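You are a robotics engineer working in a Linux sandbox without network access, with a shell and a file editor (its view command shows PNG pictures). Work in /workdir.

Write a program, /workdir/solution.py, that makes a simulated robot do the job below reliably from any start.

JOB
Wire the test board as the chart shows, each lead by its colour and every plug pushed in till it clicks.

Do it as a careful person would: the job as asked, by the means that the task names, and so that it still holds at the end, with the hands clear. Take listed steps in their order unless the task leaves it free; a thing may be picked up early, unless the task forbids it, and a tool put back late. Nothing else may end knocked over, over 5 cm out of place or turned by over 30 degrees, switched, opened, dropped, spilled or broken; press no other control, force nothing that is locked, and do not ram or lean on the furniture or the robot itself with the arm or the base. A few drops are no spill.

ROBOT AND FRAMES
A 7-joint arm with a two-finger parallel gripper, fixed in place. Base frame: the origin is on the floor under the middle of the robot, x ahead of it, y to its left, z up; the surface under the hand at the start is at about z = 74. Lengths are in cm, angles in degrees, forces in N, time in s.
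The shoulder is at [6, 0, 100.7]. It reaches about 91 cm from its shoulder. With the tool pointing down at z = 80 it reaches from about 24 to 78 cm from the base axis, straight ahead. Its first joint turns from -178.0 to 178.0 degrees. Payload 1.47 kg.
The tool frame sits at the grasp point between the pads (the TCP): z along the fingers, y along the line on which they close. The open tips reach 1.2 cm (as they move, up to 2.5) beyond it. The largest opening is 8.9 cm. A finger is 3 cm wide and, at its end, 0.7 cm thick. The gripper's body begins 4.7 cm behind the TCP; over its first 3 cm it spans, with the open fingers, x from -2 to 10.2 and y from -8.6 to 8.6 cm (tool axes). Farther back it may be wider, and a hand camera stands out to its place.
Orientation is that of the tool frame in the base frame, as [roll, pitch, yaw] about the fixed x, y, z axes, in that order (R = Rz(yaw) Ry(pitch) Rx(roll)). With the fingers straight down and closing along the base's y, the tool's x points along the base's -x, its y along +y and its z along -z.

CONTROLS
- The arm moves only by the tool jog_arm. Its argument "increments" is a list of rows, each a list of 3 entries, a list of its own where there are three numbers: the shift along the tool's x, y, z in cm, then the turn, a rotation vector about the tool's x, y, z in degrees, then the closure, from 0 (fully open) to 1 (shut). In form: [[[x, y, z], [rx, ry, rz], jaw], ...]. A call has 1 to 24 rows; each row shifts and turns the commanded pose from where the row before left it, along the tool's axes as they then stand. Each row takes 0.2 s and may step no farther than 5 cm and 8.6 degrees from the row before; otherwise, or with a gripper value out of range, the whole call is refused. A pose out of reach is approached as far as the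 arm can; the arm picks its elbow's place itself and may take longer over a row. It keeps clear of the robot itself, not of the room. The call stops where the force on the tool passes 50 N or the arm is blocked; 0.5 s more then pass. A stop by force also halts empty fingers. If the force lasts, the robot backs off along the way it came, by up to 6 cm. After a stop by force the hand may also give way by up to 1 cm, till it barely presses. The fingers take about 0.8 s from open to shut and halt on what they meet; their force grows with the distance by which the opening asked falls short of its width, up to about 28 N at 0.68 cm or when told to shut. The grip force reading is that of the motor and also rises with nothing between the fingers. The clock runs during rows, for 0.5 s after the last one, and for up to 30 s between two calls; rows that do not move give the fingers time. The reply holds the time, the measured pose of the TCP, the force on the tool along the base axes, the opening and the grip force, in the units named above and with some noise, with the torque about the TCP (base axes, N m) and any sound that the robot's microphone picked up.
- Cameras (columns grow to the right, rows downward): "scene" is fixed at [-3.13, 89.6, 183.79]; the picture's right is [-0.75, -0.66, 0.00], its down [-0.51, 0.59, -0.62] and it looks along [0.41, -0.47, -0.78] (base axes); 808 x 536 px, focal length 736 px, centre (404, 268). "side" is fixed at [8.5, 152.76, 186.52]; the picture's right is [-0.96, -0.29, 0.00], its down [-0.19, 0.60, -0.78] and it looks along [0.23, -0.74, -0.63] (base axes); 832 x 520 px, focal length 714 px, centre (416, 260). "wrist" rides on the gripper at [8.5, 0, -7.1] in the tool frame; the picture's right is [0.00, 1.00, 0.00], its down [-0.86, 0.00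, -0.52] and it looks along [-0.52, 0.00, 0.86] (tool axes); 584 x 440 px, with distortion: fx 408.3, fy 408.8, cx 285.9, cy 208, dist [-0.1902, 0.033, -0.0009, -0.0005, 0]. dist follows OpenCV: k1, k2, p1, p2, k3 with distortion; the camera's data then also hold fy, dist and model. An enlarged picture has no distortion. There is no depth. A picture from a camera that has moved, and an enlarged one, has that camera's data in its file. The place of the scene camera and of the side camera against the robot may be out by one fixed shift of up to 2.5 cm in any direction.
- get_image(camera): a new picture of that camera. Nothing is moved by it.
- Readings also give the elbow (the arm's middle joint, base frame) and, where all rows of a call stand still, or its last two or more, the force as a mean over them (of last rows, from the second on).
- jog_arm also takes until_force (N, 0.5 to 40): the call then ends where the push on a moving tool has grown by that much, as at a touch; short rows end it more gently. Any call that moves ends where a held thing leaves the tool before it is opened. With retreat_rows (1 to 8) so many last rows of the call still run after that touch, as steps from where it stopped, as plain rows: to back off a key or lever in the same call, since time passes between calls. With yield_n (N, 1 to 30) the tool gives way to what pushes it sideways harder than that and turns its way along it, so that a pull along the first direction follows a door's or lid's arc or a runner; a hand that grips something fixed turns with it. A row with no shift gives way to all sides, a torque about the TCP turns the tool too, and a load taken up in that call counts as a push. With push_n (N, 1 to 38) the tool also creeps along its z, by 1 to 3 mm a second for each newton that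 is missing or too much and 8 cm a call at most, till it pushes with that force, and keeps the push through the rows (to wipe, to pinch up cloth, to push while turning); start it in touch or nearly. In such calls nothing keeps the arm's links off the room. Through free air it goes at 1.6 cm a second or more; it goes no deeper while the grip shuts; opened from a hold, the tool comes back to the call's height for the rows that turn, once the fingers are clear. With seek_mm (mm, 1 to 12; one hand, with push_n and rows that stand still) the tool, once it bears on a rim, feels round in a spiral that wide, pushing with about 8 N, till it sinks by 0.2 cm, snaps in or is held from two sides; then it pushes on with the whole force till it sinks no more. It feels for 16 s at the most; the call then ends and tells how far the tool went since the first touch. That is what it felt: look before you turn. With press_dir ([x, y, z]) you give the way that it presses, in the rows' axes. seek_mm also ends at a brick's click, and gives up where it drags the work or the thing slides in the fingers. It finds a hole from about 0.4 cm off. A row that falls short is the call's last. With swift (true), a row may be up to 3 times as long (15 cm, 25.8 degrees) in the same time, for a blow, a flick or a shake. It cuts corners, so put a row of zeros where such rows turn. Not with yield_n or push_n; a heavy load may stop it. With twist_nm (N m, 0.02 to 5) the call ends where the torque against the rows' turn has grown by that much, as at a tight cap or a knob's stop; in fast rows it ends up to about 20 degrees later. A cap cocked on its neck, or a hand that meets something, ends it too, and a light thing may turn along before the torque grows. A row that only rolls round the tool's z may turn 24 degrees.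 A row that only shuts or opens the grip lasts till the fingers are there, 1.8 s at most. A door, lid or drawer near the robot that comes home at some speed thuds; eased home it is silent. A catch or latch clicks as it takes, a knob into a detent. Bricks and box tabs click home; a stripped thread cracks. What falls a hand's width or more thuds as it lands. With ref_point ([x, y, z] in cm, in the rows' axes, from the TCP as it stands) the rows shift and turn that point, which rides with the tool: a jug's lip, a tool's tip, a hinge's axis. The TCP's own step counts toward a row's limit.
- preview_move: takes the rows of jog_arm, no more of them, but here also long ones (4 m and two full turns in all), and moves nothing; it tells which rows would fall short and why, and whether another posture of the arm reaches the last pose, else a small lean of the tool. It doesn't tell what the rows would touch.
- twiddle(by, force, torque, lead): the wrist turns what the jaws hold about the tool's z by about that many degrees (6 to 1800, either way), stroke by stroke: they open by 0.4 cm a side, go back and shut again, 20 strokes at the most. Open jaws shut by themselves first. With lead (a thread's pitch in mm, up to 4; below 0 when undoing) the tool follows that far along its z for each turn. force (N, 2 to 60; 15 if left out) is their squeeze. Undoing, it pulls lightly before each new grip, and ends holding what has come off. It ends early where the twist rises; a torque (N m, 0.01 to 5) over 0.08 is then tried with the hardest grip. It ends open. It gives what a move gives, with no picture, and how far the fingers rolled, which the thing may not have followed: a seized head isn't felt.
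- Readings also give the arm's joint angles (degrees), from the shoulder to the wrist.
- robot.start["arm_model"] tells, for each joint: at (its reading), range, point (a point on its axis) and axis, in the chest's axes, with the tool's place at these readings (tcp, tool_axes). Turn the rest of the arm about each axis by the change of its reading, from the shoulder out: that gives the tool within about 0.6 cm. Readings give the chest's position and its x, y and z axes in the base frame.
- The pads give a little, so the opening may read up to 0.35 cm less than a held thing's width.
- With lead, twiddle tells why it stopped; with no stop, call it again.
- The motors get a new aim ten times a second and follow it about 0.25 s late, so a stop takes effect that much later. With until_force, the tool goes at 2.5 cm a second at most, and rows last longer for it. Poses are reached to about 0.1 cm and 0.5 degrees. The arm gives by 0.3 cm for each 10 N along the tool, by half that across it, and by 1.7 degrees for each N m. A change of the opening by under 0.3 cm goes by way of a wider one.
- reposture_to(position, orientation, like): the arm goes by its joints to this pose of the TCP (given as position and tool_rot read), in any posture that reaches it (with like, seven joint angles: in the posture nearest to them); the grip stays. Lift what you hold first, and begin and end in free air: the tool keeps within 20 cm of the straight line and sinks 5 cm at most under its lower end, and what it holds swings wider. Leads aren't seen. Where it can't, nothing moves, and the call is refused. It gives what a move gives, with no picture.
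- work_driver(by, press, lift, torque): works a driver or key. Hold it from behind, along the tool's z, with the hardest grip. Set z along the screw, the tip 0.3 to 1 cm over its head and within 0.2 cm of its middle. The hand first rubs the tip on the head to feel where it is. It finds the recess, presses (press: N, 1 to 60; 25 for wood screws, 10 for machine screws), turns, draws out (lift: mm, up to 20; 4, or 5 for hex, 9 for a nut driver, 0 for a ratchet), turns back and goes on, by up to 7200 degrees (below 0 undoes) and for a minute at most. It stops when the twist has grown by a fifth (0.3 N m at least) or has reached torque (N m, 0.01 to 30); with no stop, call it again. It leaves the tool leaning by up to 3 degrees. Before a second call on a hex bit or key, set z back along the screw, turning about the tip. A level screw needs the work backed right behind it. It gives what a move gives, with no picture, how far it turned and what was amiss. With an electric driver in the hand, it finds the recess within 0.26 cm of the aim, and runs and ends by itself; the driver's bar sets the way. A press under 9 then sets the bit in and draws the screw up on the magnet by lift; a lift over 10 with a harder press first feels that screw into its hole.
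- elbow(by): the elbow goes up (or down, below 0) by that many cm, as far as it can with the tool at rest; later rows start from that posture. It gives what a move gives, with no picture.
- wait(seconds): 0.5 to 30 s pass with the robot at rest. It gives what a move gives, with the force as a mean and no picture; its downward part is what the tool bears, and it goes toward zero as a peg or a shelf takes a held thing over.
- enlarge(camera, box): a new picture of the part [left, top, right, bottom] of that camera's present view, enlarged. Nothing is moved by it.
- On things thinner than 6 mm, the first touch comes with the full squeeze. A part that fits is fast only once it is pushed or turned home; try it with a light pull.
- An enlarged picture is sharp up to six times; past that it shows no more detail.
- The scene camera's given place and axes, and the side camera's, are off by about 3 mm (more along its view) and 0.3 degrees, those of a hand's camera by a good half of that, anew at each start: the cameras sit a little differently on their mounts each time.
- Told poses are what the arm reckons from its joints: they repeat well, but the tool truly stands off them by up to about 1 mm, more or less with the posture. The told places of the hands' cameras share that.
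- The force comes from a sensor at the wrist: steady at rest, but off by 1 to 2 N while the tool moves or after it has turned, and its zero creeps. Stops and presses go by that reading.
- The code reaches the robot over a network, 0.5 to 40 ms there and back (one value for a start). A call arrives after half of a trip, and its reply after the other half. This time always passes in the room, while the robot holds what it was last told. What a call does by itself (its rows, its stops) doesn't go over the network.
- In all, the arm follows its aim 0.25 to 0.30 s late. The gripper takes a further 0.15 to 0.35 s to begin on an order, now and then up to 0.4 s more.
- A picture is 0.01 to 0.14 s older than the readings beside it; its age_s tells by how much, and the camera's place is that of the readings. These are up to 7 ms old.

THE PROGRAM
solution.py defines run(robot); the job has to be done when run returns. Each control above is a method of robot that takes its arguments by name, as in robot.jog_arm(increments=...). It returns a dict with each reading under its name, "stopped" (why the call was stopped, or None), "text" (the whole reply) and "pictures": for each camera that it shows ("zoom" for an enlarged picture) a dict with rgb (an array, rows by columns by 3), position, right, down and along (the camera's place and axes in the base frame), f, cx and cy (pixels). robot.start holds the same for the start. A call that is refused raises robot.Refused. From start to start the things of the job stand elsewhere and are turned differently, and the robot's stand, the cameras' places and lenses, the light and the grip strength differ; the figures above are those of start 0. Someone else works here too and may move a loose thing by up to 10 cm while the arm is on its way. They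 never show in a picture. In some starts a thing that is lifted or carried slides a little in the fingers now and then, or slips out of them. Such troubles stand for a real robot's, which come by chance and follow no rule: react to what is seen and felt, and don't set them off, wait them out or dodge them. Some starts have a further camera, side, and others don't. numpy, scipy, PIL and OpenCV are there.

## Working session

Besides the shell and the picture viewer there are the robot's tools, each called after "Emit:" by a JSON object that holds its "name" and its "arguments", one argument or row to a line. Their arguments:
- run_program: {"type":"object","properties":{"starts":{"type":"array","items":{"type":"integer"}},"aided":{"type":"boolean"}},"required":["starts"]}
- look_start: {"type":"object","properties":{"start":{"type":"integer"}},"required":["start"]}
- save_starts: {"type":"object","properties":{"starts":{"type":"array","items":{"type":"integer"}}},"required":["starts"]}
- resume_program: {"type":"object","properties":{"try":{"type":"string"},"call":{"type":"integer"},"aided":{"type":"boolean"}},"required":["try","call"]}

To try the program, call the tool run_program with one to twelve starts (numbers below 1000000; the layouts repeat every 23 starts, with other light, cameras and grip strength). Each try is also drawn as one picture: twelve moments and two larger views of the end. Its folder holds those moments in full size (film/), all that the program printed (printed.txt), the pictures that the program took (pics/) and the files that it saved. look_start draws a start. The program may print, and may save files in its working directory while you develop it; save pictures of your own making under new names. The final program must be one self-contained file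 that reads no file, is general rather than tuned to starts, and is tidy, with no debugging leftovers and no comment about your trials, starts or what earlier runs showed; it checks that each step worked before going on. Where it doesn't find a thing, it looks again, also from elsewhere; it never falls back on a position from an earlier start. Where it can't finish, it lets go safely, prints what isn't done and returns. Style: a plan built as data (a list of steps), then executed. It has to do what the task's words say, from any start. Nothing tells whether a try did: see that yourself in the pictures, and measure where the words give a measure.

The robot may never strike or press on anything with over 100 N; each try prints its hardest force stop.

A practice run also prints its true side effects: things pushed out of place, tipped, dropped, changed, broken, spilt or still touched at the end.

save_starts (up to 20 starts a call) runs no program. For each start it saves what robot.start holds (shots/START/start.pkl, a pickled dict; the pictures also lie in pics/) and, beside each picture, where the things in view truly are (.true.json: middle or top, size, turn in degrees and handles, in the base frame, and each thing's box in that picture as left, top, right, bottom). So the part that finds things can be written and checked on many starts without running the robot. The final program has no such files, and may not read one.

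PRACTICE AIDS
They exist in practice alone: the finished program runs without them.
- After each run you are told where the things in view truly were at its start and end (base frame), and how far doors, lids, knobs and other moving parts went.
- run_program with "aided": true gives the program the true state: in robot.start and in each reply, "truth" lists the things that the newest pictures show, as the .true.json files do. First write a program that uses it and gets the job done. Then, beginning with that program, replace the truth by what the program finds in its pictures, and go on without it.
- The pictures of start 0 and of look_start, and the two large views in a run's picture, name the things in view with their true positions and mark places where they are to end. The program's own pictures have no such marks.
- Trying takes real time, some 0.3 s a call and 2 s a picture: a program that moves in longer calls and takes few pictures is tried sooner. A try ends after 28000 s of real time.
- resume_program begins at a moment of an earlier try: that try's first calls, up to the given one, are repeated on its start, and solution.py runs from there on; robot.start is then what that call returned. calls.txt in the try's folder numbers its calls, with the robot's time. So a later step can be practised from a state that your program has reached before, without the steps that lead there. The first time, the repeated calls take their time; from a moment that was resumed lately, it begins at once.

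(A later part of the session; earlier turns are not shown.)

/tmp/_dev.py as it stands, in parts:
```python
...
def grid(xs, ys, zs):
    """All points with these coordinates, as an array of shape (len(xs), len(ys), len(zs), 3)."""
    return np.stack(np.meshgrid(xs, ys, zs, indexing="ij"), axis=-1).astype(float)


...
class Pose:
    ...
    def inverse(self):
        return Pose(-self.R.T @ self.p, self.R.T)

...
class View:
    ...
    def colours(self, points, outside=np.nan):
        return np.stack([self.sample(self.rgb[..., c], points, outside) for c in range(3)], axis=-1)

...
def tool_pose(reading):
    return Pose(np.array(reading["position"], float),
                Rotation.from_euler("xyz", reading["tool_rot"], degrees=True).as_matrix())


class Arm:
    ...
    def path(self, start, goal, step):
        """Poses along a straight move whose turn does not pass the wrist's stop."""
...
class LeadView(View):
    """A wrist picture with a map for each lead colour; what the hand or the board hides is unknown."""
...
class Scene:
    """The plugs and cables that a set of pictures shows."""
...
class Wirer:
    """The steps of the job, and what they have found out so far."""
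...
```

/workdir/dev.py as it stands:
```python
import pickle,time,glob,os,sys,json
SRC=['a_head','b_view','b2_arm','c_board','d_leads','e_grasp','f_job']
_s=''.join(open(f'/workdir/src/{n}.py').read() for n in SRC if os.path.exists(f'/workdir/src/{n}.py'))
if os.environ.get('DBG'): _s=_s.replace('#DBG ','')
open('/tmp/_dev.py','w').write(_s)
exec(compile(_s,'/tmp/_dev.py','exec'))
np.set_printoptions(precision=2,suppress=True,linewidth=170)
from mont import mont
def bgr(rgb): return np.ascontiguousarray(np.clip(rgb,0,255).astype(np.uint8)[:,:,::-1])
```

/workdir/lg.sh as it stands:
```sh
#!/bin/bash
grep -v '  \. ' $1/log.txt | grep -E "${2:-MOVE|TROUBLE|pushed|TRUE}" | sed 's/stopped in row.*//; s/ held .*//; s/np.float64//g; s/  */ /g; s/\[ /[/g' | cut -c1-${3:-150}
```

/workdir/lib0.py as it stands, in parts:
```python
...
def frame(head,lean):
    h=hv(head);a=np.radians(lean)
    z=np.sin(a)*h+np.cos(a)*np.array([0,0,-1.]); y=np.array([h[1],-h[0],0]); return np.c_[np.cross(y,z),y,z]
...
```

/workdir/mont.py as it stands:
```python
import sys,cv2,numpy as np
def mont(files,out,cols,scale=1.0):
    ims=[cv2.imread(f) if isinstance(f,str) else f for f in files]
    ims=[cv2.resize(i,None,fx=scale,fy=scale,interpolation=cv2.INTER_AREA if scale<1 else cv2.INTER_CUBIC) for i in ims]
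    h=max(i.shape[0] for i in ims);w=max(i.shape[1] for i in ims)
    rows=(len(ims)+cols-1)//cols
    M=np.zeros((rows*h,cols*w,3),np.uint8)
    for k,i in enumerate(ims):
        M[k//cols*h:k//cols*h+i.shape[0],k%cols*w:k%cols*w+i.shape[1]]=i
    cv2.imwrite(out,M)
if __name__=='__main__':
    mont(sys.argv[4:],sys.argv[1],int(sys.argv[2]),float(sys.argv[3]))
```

```bash
cd /workdir/runs/013_start9; python3 ../../mont.py ../../v/b.png 2 0.8 scene_026.jpg scene_045.jpg scene_064.jpg scene_093.jpg scene_142.jpg scene_280.jpg scene_305.jpg scene_360.jpg scene_440.jpg scene_494.jpg; cd ../..; ./lg.sh runs/013_start9 'seat scores|seen' | paste - - | cut -c1-140; sed -n '/^93 t192 MOVE/,/^100 /p;/^280 t558 MOVE/,/^293 /p' runs/013_start9/log.txt | sed 's/stopped in row/SR/' | cut -c1-170
```

```text
26 t56 seat scores min in 9.00 max out 0.39	26 t56 seen 0 clicked 0 empty [] popped False unseen {}
45 t97 seat scores min in 9.00 max out 0.61	45 t97 seen 0 clicked 0 empty [] popped False unseen {}
64 t138 seat scores min in 9.00 max out 0.69	64 t138 seen 0 clicked 0 empty [] popped False unseen {}
93 t192 seat scores min in 1.20 max out 0.61	93 t192 seen 1 clicked 1 empty [] popped False unseen {}
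113 t231 seat scores min in 0.85 max out 0.62	113 t231 seen 1 clicked 1 empty [] popped False unseen {}
142 t286 seat scores min in 0.91 max out -0.10	142 t286 seen 2 clicked 2 empty [] popped False unseen {}
161 t326 seat scores min in 0.98 max out -0.10	161 t326 seen 2 clicked 2 empty [] popped False unseen {}
191 t384 seat scores min in 0.97 max out -0.11	191 t384 seen 3 clicked 3 empty [] popped False unseen {}
221 t449 seat scores min in 0.95 max out -0.11	221 t449 seen 4 clicked 4 empty [] popped False unseen {}
251 t505 seat scores min in 0.99 max out -0.11	251 t505 seen 5 clicked 5 empty [] popped False unseen {}
280 t558 seat scores min in 1.00 max out -0.11	280 t558 seen 6 clicked 6 empty [] popped False unseen {}
305 t603 seat scores min in 1.05 max out -0.11	305 t603 seen 6 clicked 6 empty [] popped False unseen {}
330 t652 seat scores min in 1.04 max out -0.11	330 t652 seen 6 clicked 6 empty [] popped False unseen {'red': 1}
360 t711 seat scores min in 0.67 max out -0.11	360 t711 seen 6 clicked 6 empty ['LAMP'] popped False unseen {}
380 t743 seat scores min in 1.06 max out 1.13	380 t743 seen 7 clicked 6 empty [] popped False unseen {}
410 t801 seat scores min in 0.99 max out -0.11	410 t801 seen 7 clicked 7 empty [] popped False unseen {}
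440 t859 seat scores min in 0.93 max out -0.10	440 t859 seen 8 clicked 8 empty [] popped False unseen {}
469 t919 seat scores min in 0.75 max out -0.11	469 t919 seen 9 clicked 9 empty [] popped False unseen {}
494 t961 seat scores min in 0.79 max out -0.11	494 t961 seen 9 clicked 9 empty [] popped False unseen {}
519 t1002 seat scores min in 0.84 max out -0.11	519 t1002 seen 9 clicked 9 empty [] popped False unseen {}
544 t1045 seat scores min in 0.73 max out -0.11	544 t1045 seen 9 clicked 9 empty [] popped False unseen {}
574 t1100 seat scores min in 0.69 max out -9.00	574 t1100 seen 9 clicked 9 empty ['SCALE'] popped False unseen {}
594 t1129 seat scores min in 0.86 max out 0.50	594 t1129 seen 9 clicked 9 empty [] popped False unseen {'red': 1}
605 t1145 seat scores min in 0.78 max out 0.90	605 t1145 seen 10 clicked 9 empty [] popped False unseen {}
635 t1191 seat scores min in 0.87 max out -9.00	635 t1191 seen 10 clicked 10 empty [] popped False unseen {}
93 t192 MOVE blue [-7.86 20.77  0.7 ] READER None cost 5.44 o 2.1 tool [-7.52 19.27  2.77] lean 12 roll 0 held [ 1.06 -0.15  2.34]
94 t207   . repo 0  [-7.48 18.63 19.99] F [0.3, -1.1, 1.7] o 0.0 q [ 19   4   8 118  13  55 -78]  
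95 t208   . jog_ 5  [-7.42 18.48  7.63] F [0.3, -0.8, 1.7] o 2.08 q [ 19  16   9 125  15  36 -82]  
96 t209   . jog_ 3  [-7.38 18.52  6.27] F [0.7, -1.1, 1.6] o 2.08 q [ 18  18  10 126  16  33 -83]  
97 t209 FIT near blue shift [ 0.06 -0.03 -0.01] turn [ 0.01  0.02 -0.6 ] support 34 1.1361936891115574
98 t210   . jog_ 2  [-7.48 18.88  4.7 ] F [0.6, -1.2, 1.6] o 2.08 q [ 19  20  10 126  15  32 -82]  
99 t213   . jog_ 8 {'until_force': 3.0} [-7.52 19.25  3.31] F [-0.1, 0.1, -0.1] o 2.08 q [ 19  22  10 125  15  29 -82]  SR 8: the force on the tool changed by as much as 
99 t213 TROUBLE the fingers met something beside the blue plug
100 t214   . jog_ 1  [-7.5  19.24  3.33] F [0.3, 0.2, 0.2] o 2.6 q [ 19  22  10 125  15  30 -82]  
280 t558 MOVE red [-11.12 -10.32   0.69] C None cost 6.53 o 2.8 tool [-11.15  -9.13   2.88] lean 20 roll 0 held [ 0.37 -0.    2.47]
281 t570   . repo 0  [-11.15  -7.93  19.99] F [-0.4, -1.3, 0.8] o 0.0 q [  4 -12   4 135 -21  61 108]  
282 t572   . jog_ 5  [-11.27  -8.01   7.65] F [-0.2, -1.5, 0.8] o 2.8 q [  3   2   4 143 -31  42 120]  
283 t573   . jog_ 3  [-11.17  -7.94   6.25] F [-0.4, -1.4, 0.9] o 2.8 q [  3   4   4 142 -33  40 122]  
284 t573 FIT near red shift [-0.05 -0.17 -0.01] turn [0.01 0.05 1.88] support 43 1.0342227153660881
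285 t574   . jog_ 2  [-11.39  -8.41   4.74] F [-0.3, -1.5, 0.8] o 2.8 q [  2   6   3 144 -36  36 122]  
286 t577   . jog_ 8 {'until_force': 3.0} [-11.22  -8.92   3.2 ] F [0.8, 0.0, 1.7] o 2.8 q [  2   9   2 143 -39  34 124]  SR 8: the force on the tool changed by as much as
287 t578   . jog_ 1  [-11.05  -8.95   3.43] F [3.5, -0.6, 4.4] o 1.44 q [  2   9   2 143 -39  34 124]  
288 t578 TRUE in hand red [ 0.07  0.26 -0.1 ] 90 [1.4, 1.4, 5.0] o 1.44
289 t580   . jog_ 20 {'until_force': 7.0} [-10.83  -5.94   3.87] F [3.6, -1.9, 1.0] o 1.44 q [  5   9   4 142 -37  36 127]  SR 10: the force on the tool changed by as muc
289 t580 TROUBLE carrying was cut short: SR 10: the force on the tool changed by as much as was asked; the commanded pose now lies on the row's line, as far along as the 
290 t581   . jog_ 1 {'until_force': 6.0} [-10.83  -5.95   3.87] F [3.7, -2.3, 0.9] o 1.44 q [  5   9   4 142 -37  36 127]  
291 t582   . jog_ 4 {'until_force': 3.0} [-10.76  -6.     3.53] F [3.0, -2.0, 1.6] o 1.44 q [  5  10   4 142 -38  36 128]  SR 4: the force on the tool changed by as much 
292 t585   . jog_ 1  [-10.67  -6.11   3.6 ] F [0.0, 0.0, 0.1] o 2.52 q [  5  10   4 142 -38  36 128]  
293 t586   . jog_ 3  [-11.11  -4.58   6.74] F [0.0, 0.0, -0.2] o 2.48 q [  6   4   6 142 -32  41 124]  
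```

View /workdir/v/b.png

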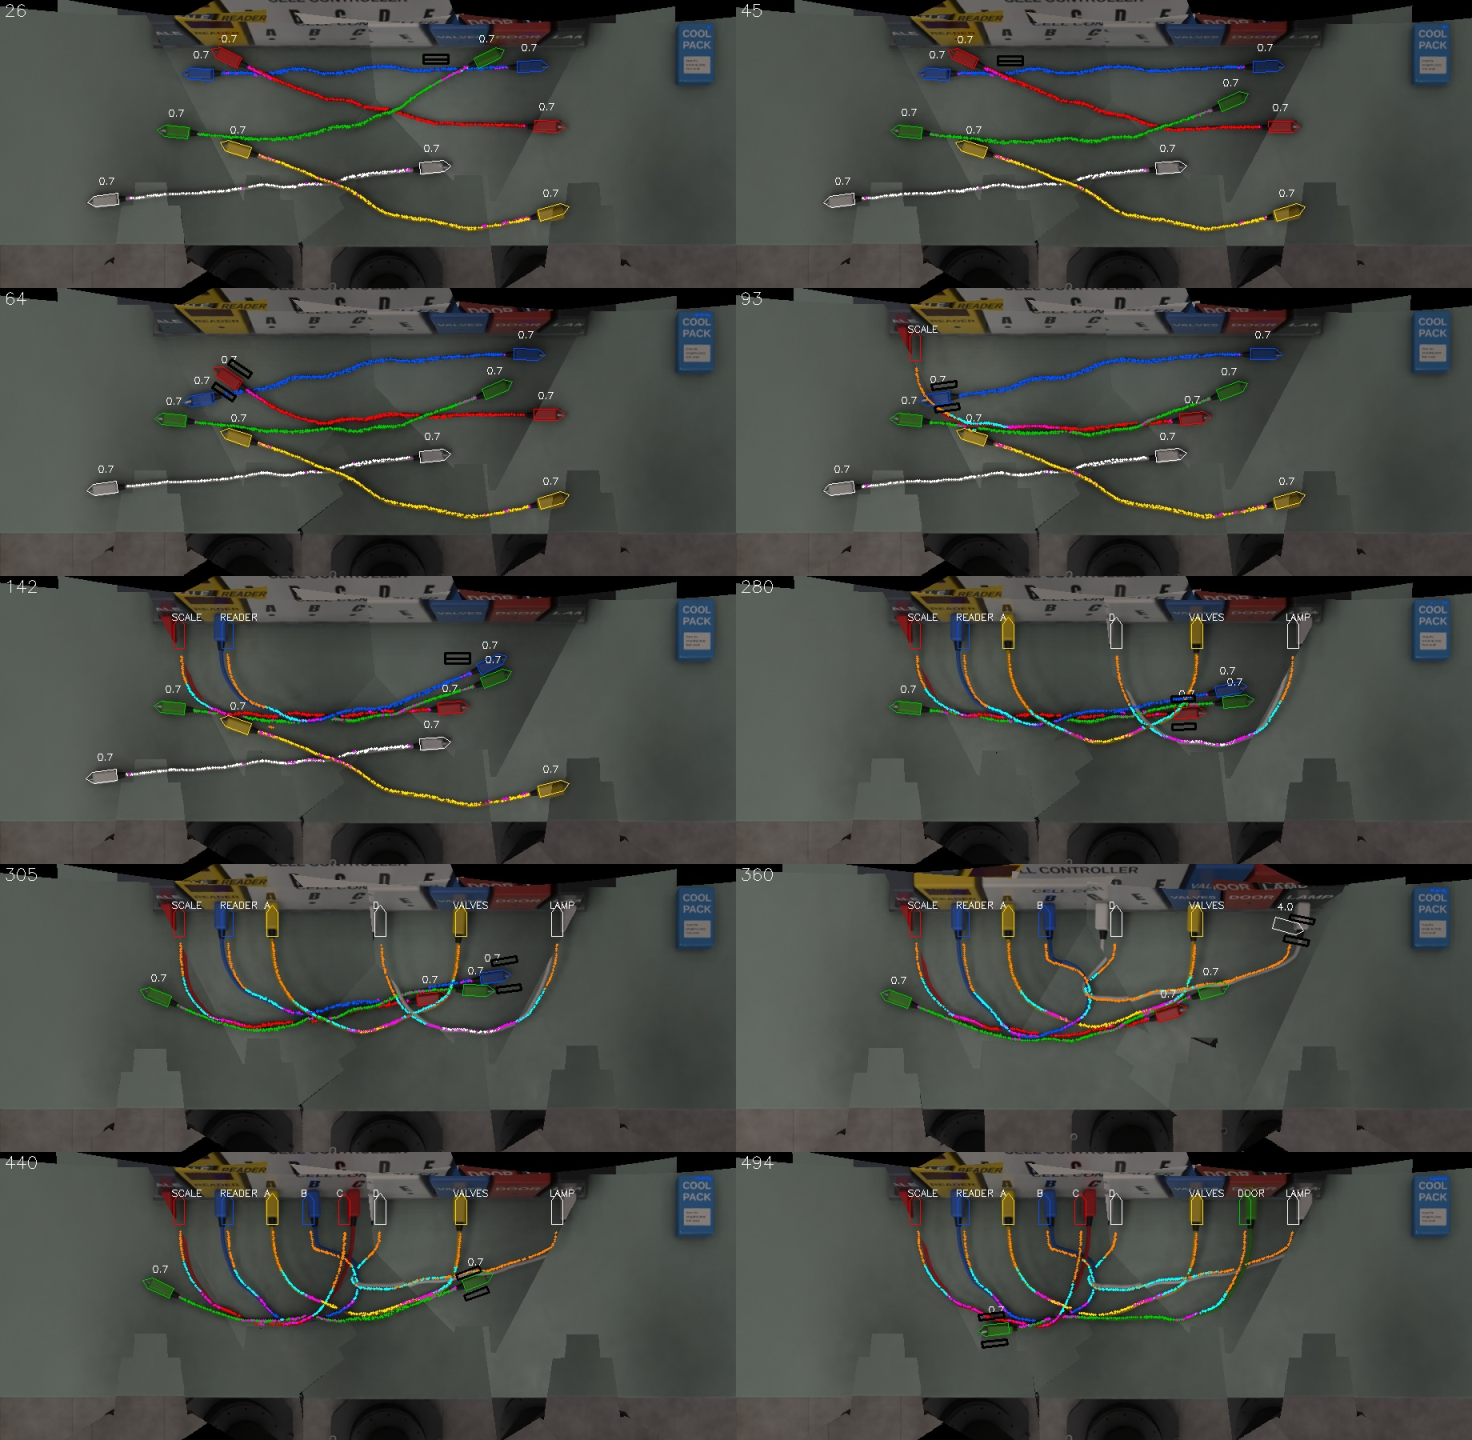

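```bash
cd /workdir; sed -n '/^348 t625 MOVE/,/^360 /p;/^401 t728 MOVE/,/^413 /p;/^449 t823 MOVE/,/^466 /p' runs/013_start1/log.txt | sed 's/stopped in row/SR/; s/until_force/uf/; s/ q \[[^]]*\]//; s/  */ /g' | cut -c1-130; grep -B3 -A3 -i "50 N\|passed" runs/013_start1/log.txt | sed 's/stopped in row/SR/; s/until_force/uf/; s/  */ /g' | cut -c1-200; for s in 1 2 9; do ./lg.sh runs/013_start$s TRUE | awk '{gsub(/[\[\]]/," "); if ($7*$7+$8*$8+$9*$9>0.08 || $10<86 || $10>94) print}'; done
```

```text
348 t625 MOVE red [-14.58 -10.51 0.7 ] C [-10. 34. 46.] cost 11.41 o 2.8 tool [-14.17 -9.39 2.88] lean 20 roll 0 held [0.38 0. 2.4
349 t639 . repo 0 [-13.8 -8.26 20.01] F [-0.4, -0.1, -0.1] o 0.0 
350 t641 . jog_ 5 [-13.78 -8.34 7.62] F [-0.3, -0.3, 0.2] o 2.81 
351 t643 . jog_ 3 [-13.66 -8.24 6.26] F [-0.2, -0.2, 0.0] o 2.81 
352 t643 FIT near red shift [ 0.06 -0.14 -0.01] turn [ 0.01 0.1 -1.86] support 55 1.2529324209726718
353 t644 . jog_ 2 [-14.03 -8.77 4.72] F [0.0, 0.1, 0.2] o 2.81 
354 t646 . jog_ 8 {'uf': 3.0} [-14.13 -9.29 3.25] F [-0.5, 0.2, 1.4] o 2.81 SR 8: the force on the tool changed by as much as was 
355 t648 . jog_ 1 [-14.07 -9.16 3.52] F [-2.3, 0.0, 5.4] o 1.52 SR 1: the force on the tool passed its limit at 50 N (the readings
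356 t648 TRUE in hand red [ 0.79 -0.94 -0.06] 90 [1.4, 1.4, 5.0] o 1.52
357 t650 . jog_ 7 {'uf': 7.0} [-13.39 -7.43 5.77] F [1.2, 0.4, -0.2] o 0.04 
357 t650 TROUBLE the plug slipped out
358 t652 . jog_ 4 [-13.33 -7.21 19.66] F [0.1, 0.2, -0.1] o 0.0 SR 4: the held thing left the tool; the commanded pose is now the 
359 t652 . jog_ 1 [-13.33 -7.25 19.62] F [0.3, 0.1, 0.1] o 0.0 
360 t657 . repo 0 [-18.51 -26.08 18.92] F [-0.1, 0.6, 1.0] o 0.0 
401 t728 MOVE red [-11.72 -10.86 1.48] C [-10. 34. 46.] cost 10.61 o 2.8 tool [-12.25 -9.96 3.62] lean 12 roll 13 held [ 0.45 -0. 
402 t743 . repo 0 [-13.05 -9.28 20.03] F [-0.5, -0.1, -0.4] o 0.0 
403 t745 . jog_ 4 [-13.14 -9.19 8.47] F [-0.9, -0.1, -1.0] o 2.81 
404 t746 . jog_ 3 [-13. -9.27 6.99] F [0.0, 0.3, -0.5] o 2.81 
405 t746 FIT near red shift [ 0.01 -0.21 -0.01] turn [ 0.41 -0. -0.41] support 45 1.1950193530357744
406 t747 . jog_ 2 [-12.9 -9.58 5.44] F [-0.4, -0.4, -0.6] o 2.81 
407 t749 . jog_ 8 {'uf': 3.0} [-12.51 -9.92 3.63] F [0.1, 0.0, -0.3] o 2.81 
408 t752 . jog_ 1 [-12.53 -9.93 3.72] F [0.0, -1.0, 2.5] o 1.48 
409 t752 TRUE in hand red [-0.14 0.17 -0.54] 94 [1.4, 1.4, 5.0] o 1.48
410 t755 . jog_ 12 {'uf': 7.0} [-12.57 -7.95 8.61] F [0.8, 0.3, -0.7] o 1.48 
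411 t758 . jog_ 14 {'uf': 7.0} [-12.56 -8.45 13.1 ] F [-0.7, 3.7, -2.0] o 0.35 SR 13: the force on the tool changed by as much as 
411 t758 TROUBLE the plug slipped out
412 t758 . jog_ 1 {'uf': 6.0} [-12.61 -8.42 13.07] F [-0.7, 2.8, -2.2] o 0.35 
413 t764 . jog_ 24 {'uf': 3.0} [-12.59 -8.5 4.64] F [-0.4, -0.2, 2.0] o 0.35 SR 24: the force on the tool changed by as much as wa
449 t823 MOVE blue [ -9.36 -16.07 0.7 ] READER [-10. -16.4 46. ] cost 11.43 o 2.8 tool [ -9.6 -14.57 2.77] lean 12 roll 0 held [1.
450 t844 . repo 0 [ -9.68 -13.79 19.99] F [-0.1, -0.4, -0.1] o 0.0 
451 t845 . jog_ 5 [ -9.77 -14. 7.7 ] F [-0.1, 0.1, 0.5] o 2.81 
452 t846 . jog_ 3 [ -9.68 -13.8 6.22] F [-0.1, -0.1, 0.0] o 2.81 
453 t846 FIT near blue shift [ 0.01 -0.17 -0.01] turn [-0. 0.04 0.15] support 52 1.3129324281252293
454 t848 . jog_ 2 [ -9.81 -14.24 4.74] F [0.2, 0.2, -0.2] o 2.81 
455 t850 . jog_ 9 {'uf': 3.0} [ -9.7 -14.54 2.95] F [-0.1, -0.3, 1.4] o 2.81 SR 9: the force on the tool changed by as much as was
456 t852 . jog_ 1 [ -9.75 -14.56 2.99] F [-0.8, 1.4, 2.3] o 1.4 
457 t852 TRUE in hand blue [ 0.14 0.04 -0.05] 91 [1.4, 1.4, 5.0] o 1.4
458 t855 . jog_ 13 {'uf': 7.0} [-10.06 -12.63 8.64] F [0.5, -0.4, -0.5] o 1.4 
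459 t860 . jog_ 22 {'uf': 7.0} [-11.33 -14.15 14.74] F [-1.3, 1.7, -0.9] o 1.4 
460 t865 . jog_ 24 {'uf': 7.0} [-11.32 -13.84 22.17] F [-3.6, 2.3, -4.4] o 1.4 SR 18: the force on the tool changed by as much as 
460 t865 TROUBLE carrying was cut short: SR 18: the force on the tool changed by as much as was asked; the commanded pose now lies
461 t866 . jog_ 1 {'uf': 6.0} [-11.33 -13.84 22.15] F [-3.4, 2.1, -4.5] o 1.4 
462 t871 . jog_ 24 {'uf': 3.0} [-11.36 -14.23 12.95] F [0.3, 0.0, -0.1] o 1.4 
463 t876 . jog_ 24 {'uf': 3.0} [-11.27 -14.42 3.79] F [1.5, 0.7, 1.9] o 1.4 
464 t877 . jog_ 2 {'uf': 3.0} [-11.23 -14.56 3.71] F [1.2, 0.3, 3.0] o 1.4 SR 2: the force on the tool changed by as much as was a
465 t878 . jog_ 1 [-11.3 -14.38 3.59] F [0.3, 0.0, 0.4] o 2.5 
466 t880 . jog_ 3 [-12.1 -14.37 7.11] F [-0.4, -0.5, 0.6] o 2.5 
352 t643 FIT near red shift [ 0.06 -0.14 -0.01] turn [ 0.01 0.1 -1.86] support 55 1.2529324209726718
353 t644 . jog_ 2 [-14.03 -8.77 4.72] F [0.0, 0.1, 0.2] o 2.81 q [ 83 29 0 110 -26 50 123] 
354 t646 . jog_ 8 {'uf': 3.0} [-14.13 -9.29 3.25] F [-0.5, 0.2, 1.4] o 2.81 q [ 82 30 0 110 -26 48 123] SR 8: the force on the tool changed by as much as was asked; the commanded pose now lies on the 
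355 t648 . jog_ 1 [-14.07 -9.16 3.52] F [-2.3, 0.0, 5.4] o 1.52 q [ 82 30 0 110 -26 48 123] SR 1: the force on the tool passed its limit at 50 N (the readings are from after the stop); the c
356 t648 TRUE in hand red [ 0.79 -0.94 -0.06] 90 [1.4, 1.4, 5.0] o 1.52
357 t650 . jog_ 7 {'uf': 7.0} [-13.39 -7.43 5.77] F [1.2, 0.4, -0.2] o 0.04 q [ 84 28 1 108 -25 52 124] 
357 t650 TROUBLE the plug slipped out
356 t648 TRUE in hand red  0.79 -0.94 -0.06  90  1.4, 1.4, 5.0  o 1.52
409 t752 TRUE in hand red  -0.14 0.17 -0.54  94  1.4, 1.4, 5.0  o 1.48
487 t918 TRUE in hand blue  0.72 -0.03 0.51  70  1.4, 1.4, 5.0  o 1.4
516 t979 TRUE in hand red  0.06 0.02 0.33  75  1.4, 1.4, 5.0  o 1.4
541 t1024 TRUE in hand blue  0.09 0.01 -0.07  83  1.4, 1.4, 5.0  o 1.4
418 t946 TRUE in hand red  -0.09 -0.27 0.19  84  1.4, 1.4, 5.0  o 1.41
446 t1004 TRUE in hand red  0.08 -0.03 0.28  90  1.4, 1.4, 5.0  o 1.94
512 t1128 TRUE in hand red  0.09 0.24 -0.08  85  1.4, 1.4, 5.0  o 1.44
550 t1227 TRUE in hand red  0.02 -0.11 0.03  83  1.4, 1.4, 5.0  o 1.41
121 t253 TRUE in hand blue  -0.22 -0.01 -0.2   90  1.4, 1.4, 5.0  o 1.4
199 t408 TRUE in hand white  -0.24 0.1 -0.21  91  1.4, 1.4, 5.0  o 1.4
204 t422 TRUE in hand white  -0.21 -0.02 -0.2   91  1.4, 1.4, 5.0  o 1.4
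288 t578 TRUE in hand red  0.07 0.26 -0.1   90  1.4, 1.4, 5.0  o 1.44
338 t673 TRUE in hand blue  0.01 -0.01 -0.1   85  1.4, 1.4, 5.0  o 1.4
343 t687 TRUE in hand blue  -0.04 -0.03 -0.09  85  1.4, 1.4, 5.0  o 1.4
418 t821 TRUE in hand red  0.02 -0.24 -0.2   90  1.4, 1.4, 5.0  o 1.44
613 t1160 TRUE in hand red  -0.18 0. -0.26  94  1.4, 1.4, 5.0  o 1.4
618 t1167 TRUE in hand red  -0.19 -0.03 -0.31  94  1.4, 1.4, 5.0  o 1.4
```

```bash
cd /workdir; cat > replay.py <<'E'
from dev import *
from PIL import Image
class Rb: pass
def load_pic(run,n,name='wrist'):
    d=json.load(open(f'{run}/pics/{n:03d}_{name}.json')); d['rgb']=np.array(Image.open(f'{run}/pics/{n:03d}_{name}.png').convert('RGB')); return d
def load(run):
    st=pickle.load(open(f'{run}/state.pkl','rb')); r=Rb(); r.start=dict(st['start']); r.start['pictures']={'wrist':load_pic(run,0)}
    w=Wirer(r); w.arm.frame=Pose(*st['frame']); w.arm.camera_offset=st['off']; w.wiring=st['wiring']; w.calls=st['calls']; w.run=run
    return w
def survey_pics(w,n):
    ks=sorted(int(os.path.basename(f).split('_')[0]) for f in glob.glob(w.run+'/pics/*_wrist.png'))
    ks=[k for k in ks if n-10<k<=n][-5:]
    return [(load_pic(w.run,k),w.calls[k]) for k in ks]
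def survey_views(w,n):
    a=w.arm
    return [LeadView(p,a.frame,a.camera_offset,a.frame.inverse()@tool_pose(r),r['opening']) for p,r in survey_pics(w,n)]
E
cat > t11.py <<'E'
from replay import *
import cProfile,pstats
w=load('runs/013_start9')
pr=cProfile.Profile(); pr.enable()
t=time.process_time(); V=survey_views(w,142); t1=time.process_time(); S=Scene(V); print(t1-t,time.process_time()-t1)
pr.disable(); pstats.Stats(pr).sort_stats('cumtime').print_stats(22)
E
python3 t11.py | cut -c1-150; python3 -c "import cv2;print(cv2.getNumThreads())"; env | grep -i thread
```

```text
0.28959773499999986 2.274965088
         777102 function calls (776729 primitive calls) in 2.578 seconds

   Ordered by: cumulative time
   List reduced from 540 to 22 due to restriction <22>

   ncalls  tottime  percall  cumtime  percall filename:lineno(function)
        1    0.001    0.001    2.285    2.285 /tmp/_dev.py:745(__init__)
        5    0.008    0.002    1.825    0.365 /tmp/_dev.py:665(find_loose)
        8    0.000    0.000    1.199    0.150 /tmp/_dev.py:632(fit_lying)
       16    0.002    0.000    1.198    0.075 /tmp/_dev.py:611(fit_plug)
     7592    0.530    0.000    0.932    0.000 /tmp/_dev.py:162(project)
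       78    0.003    0.000    0.788    0.010 /tmp/_dev.py:561(plug_scores)
     2207    0.009    0.000    0.756    0.000 /tmp/_dev.py:628(<lambda>)
      624    0.018    0.000    0.753    0.001 /tmp/_dev.py:563(at)
     2303    0.036    0.000    0.731    0.000 /tmp/_dev.py:618(errors)
     1318    0.015    0.000    0.666    0.001 /tmp/_dev.py:547(read)
     2646    0.015    0.000    0.659    0.000 /tmp/_dev.py:173(sample)


2
```

```bash
cd /workdir; cat > t12.py <<'E'
from replay import *
w=load('runs/013_start9')
P=grid([0],np.arange(28,-28,-0.05),np.arange(11,0,-0.05))[0].transpose(1,0,2)
ims=[bgr(v.colours(P,0)*1.3) for v in survey_views(w,574)[::2]]+[bgr(v.colours(P,0)*1.3) for v in survey_views(w,26)[1:2]]
mont(ims,'v/a.png',1)
E
python3 t12.py
```

```text
Traceback (most recent call last):
  File "/workdir/t12.py", line 4, in <module>
    ims=[bgr(v.colours(P,0)*1.3) for v in survey_views(w,574)[::2]]+[bgr(v.colours(P,0)*1.3) for v in survey_views(w,26)[1:2]]
                                                                                                      ~~~~~~~~~~~~^^^^^^
  File "/workdir/replay.py", line 16, in survey_views
    return [LeadView(p,a.frame,a.camera_offset,a.frame.inverse()@tool_pose(r),r['opening']) for p,r in survey_pics(w,n)]
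                                                                 ~~~~~~~~~^^^
  File "/tmp/_dev.py", line 267, in tool_pose
    return Pose(np.array(reading["position"], float),
                         ~~~~~~~^^^^^^^^^^^^
KeyError: 'position'
```

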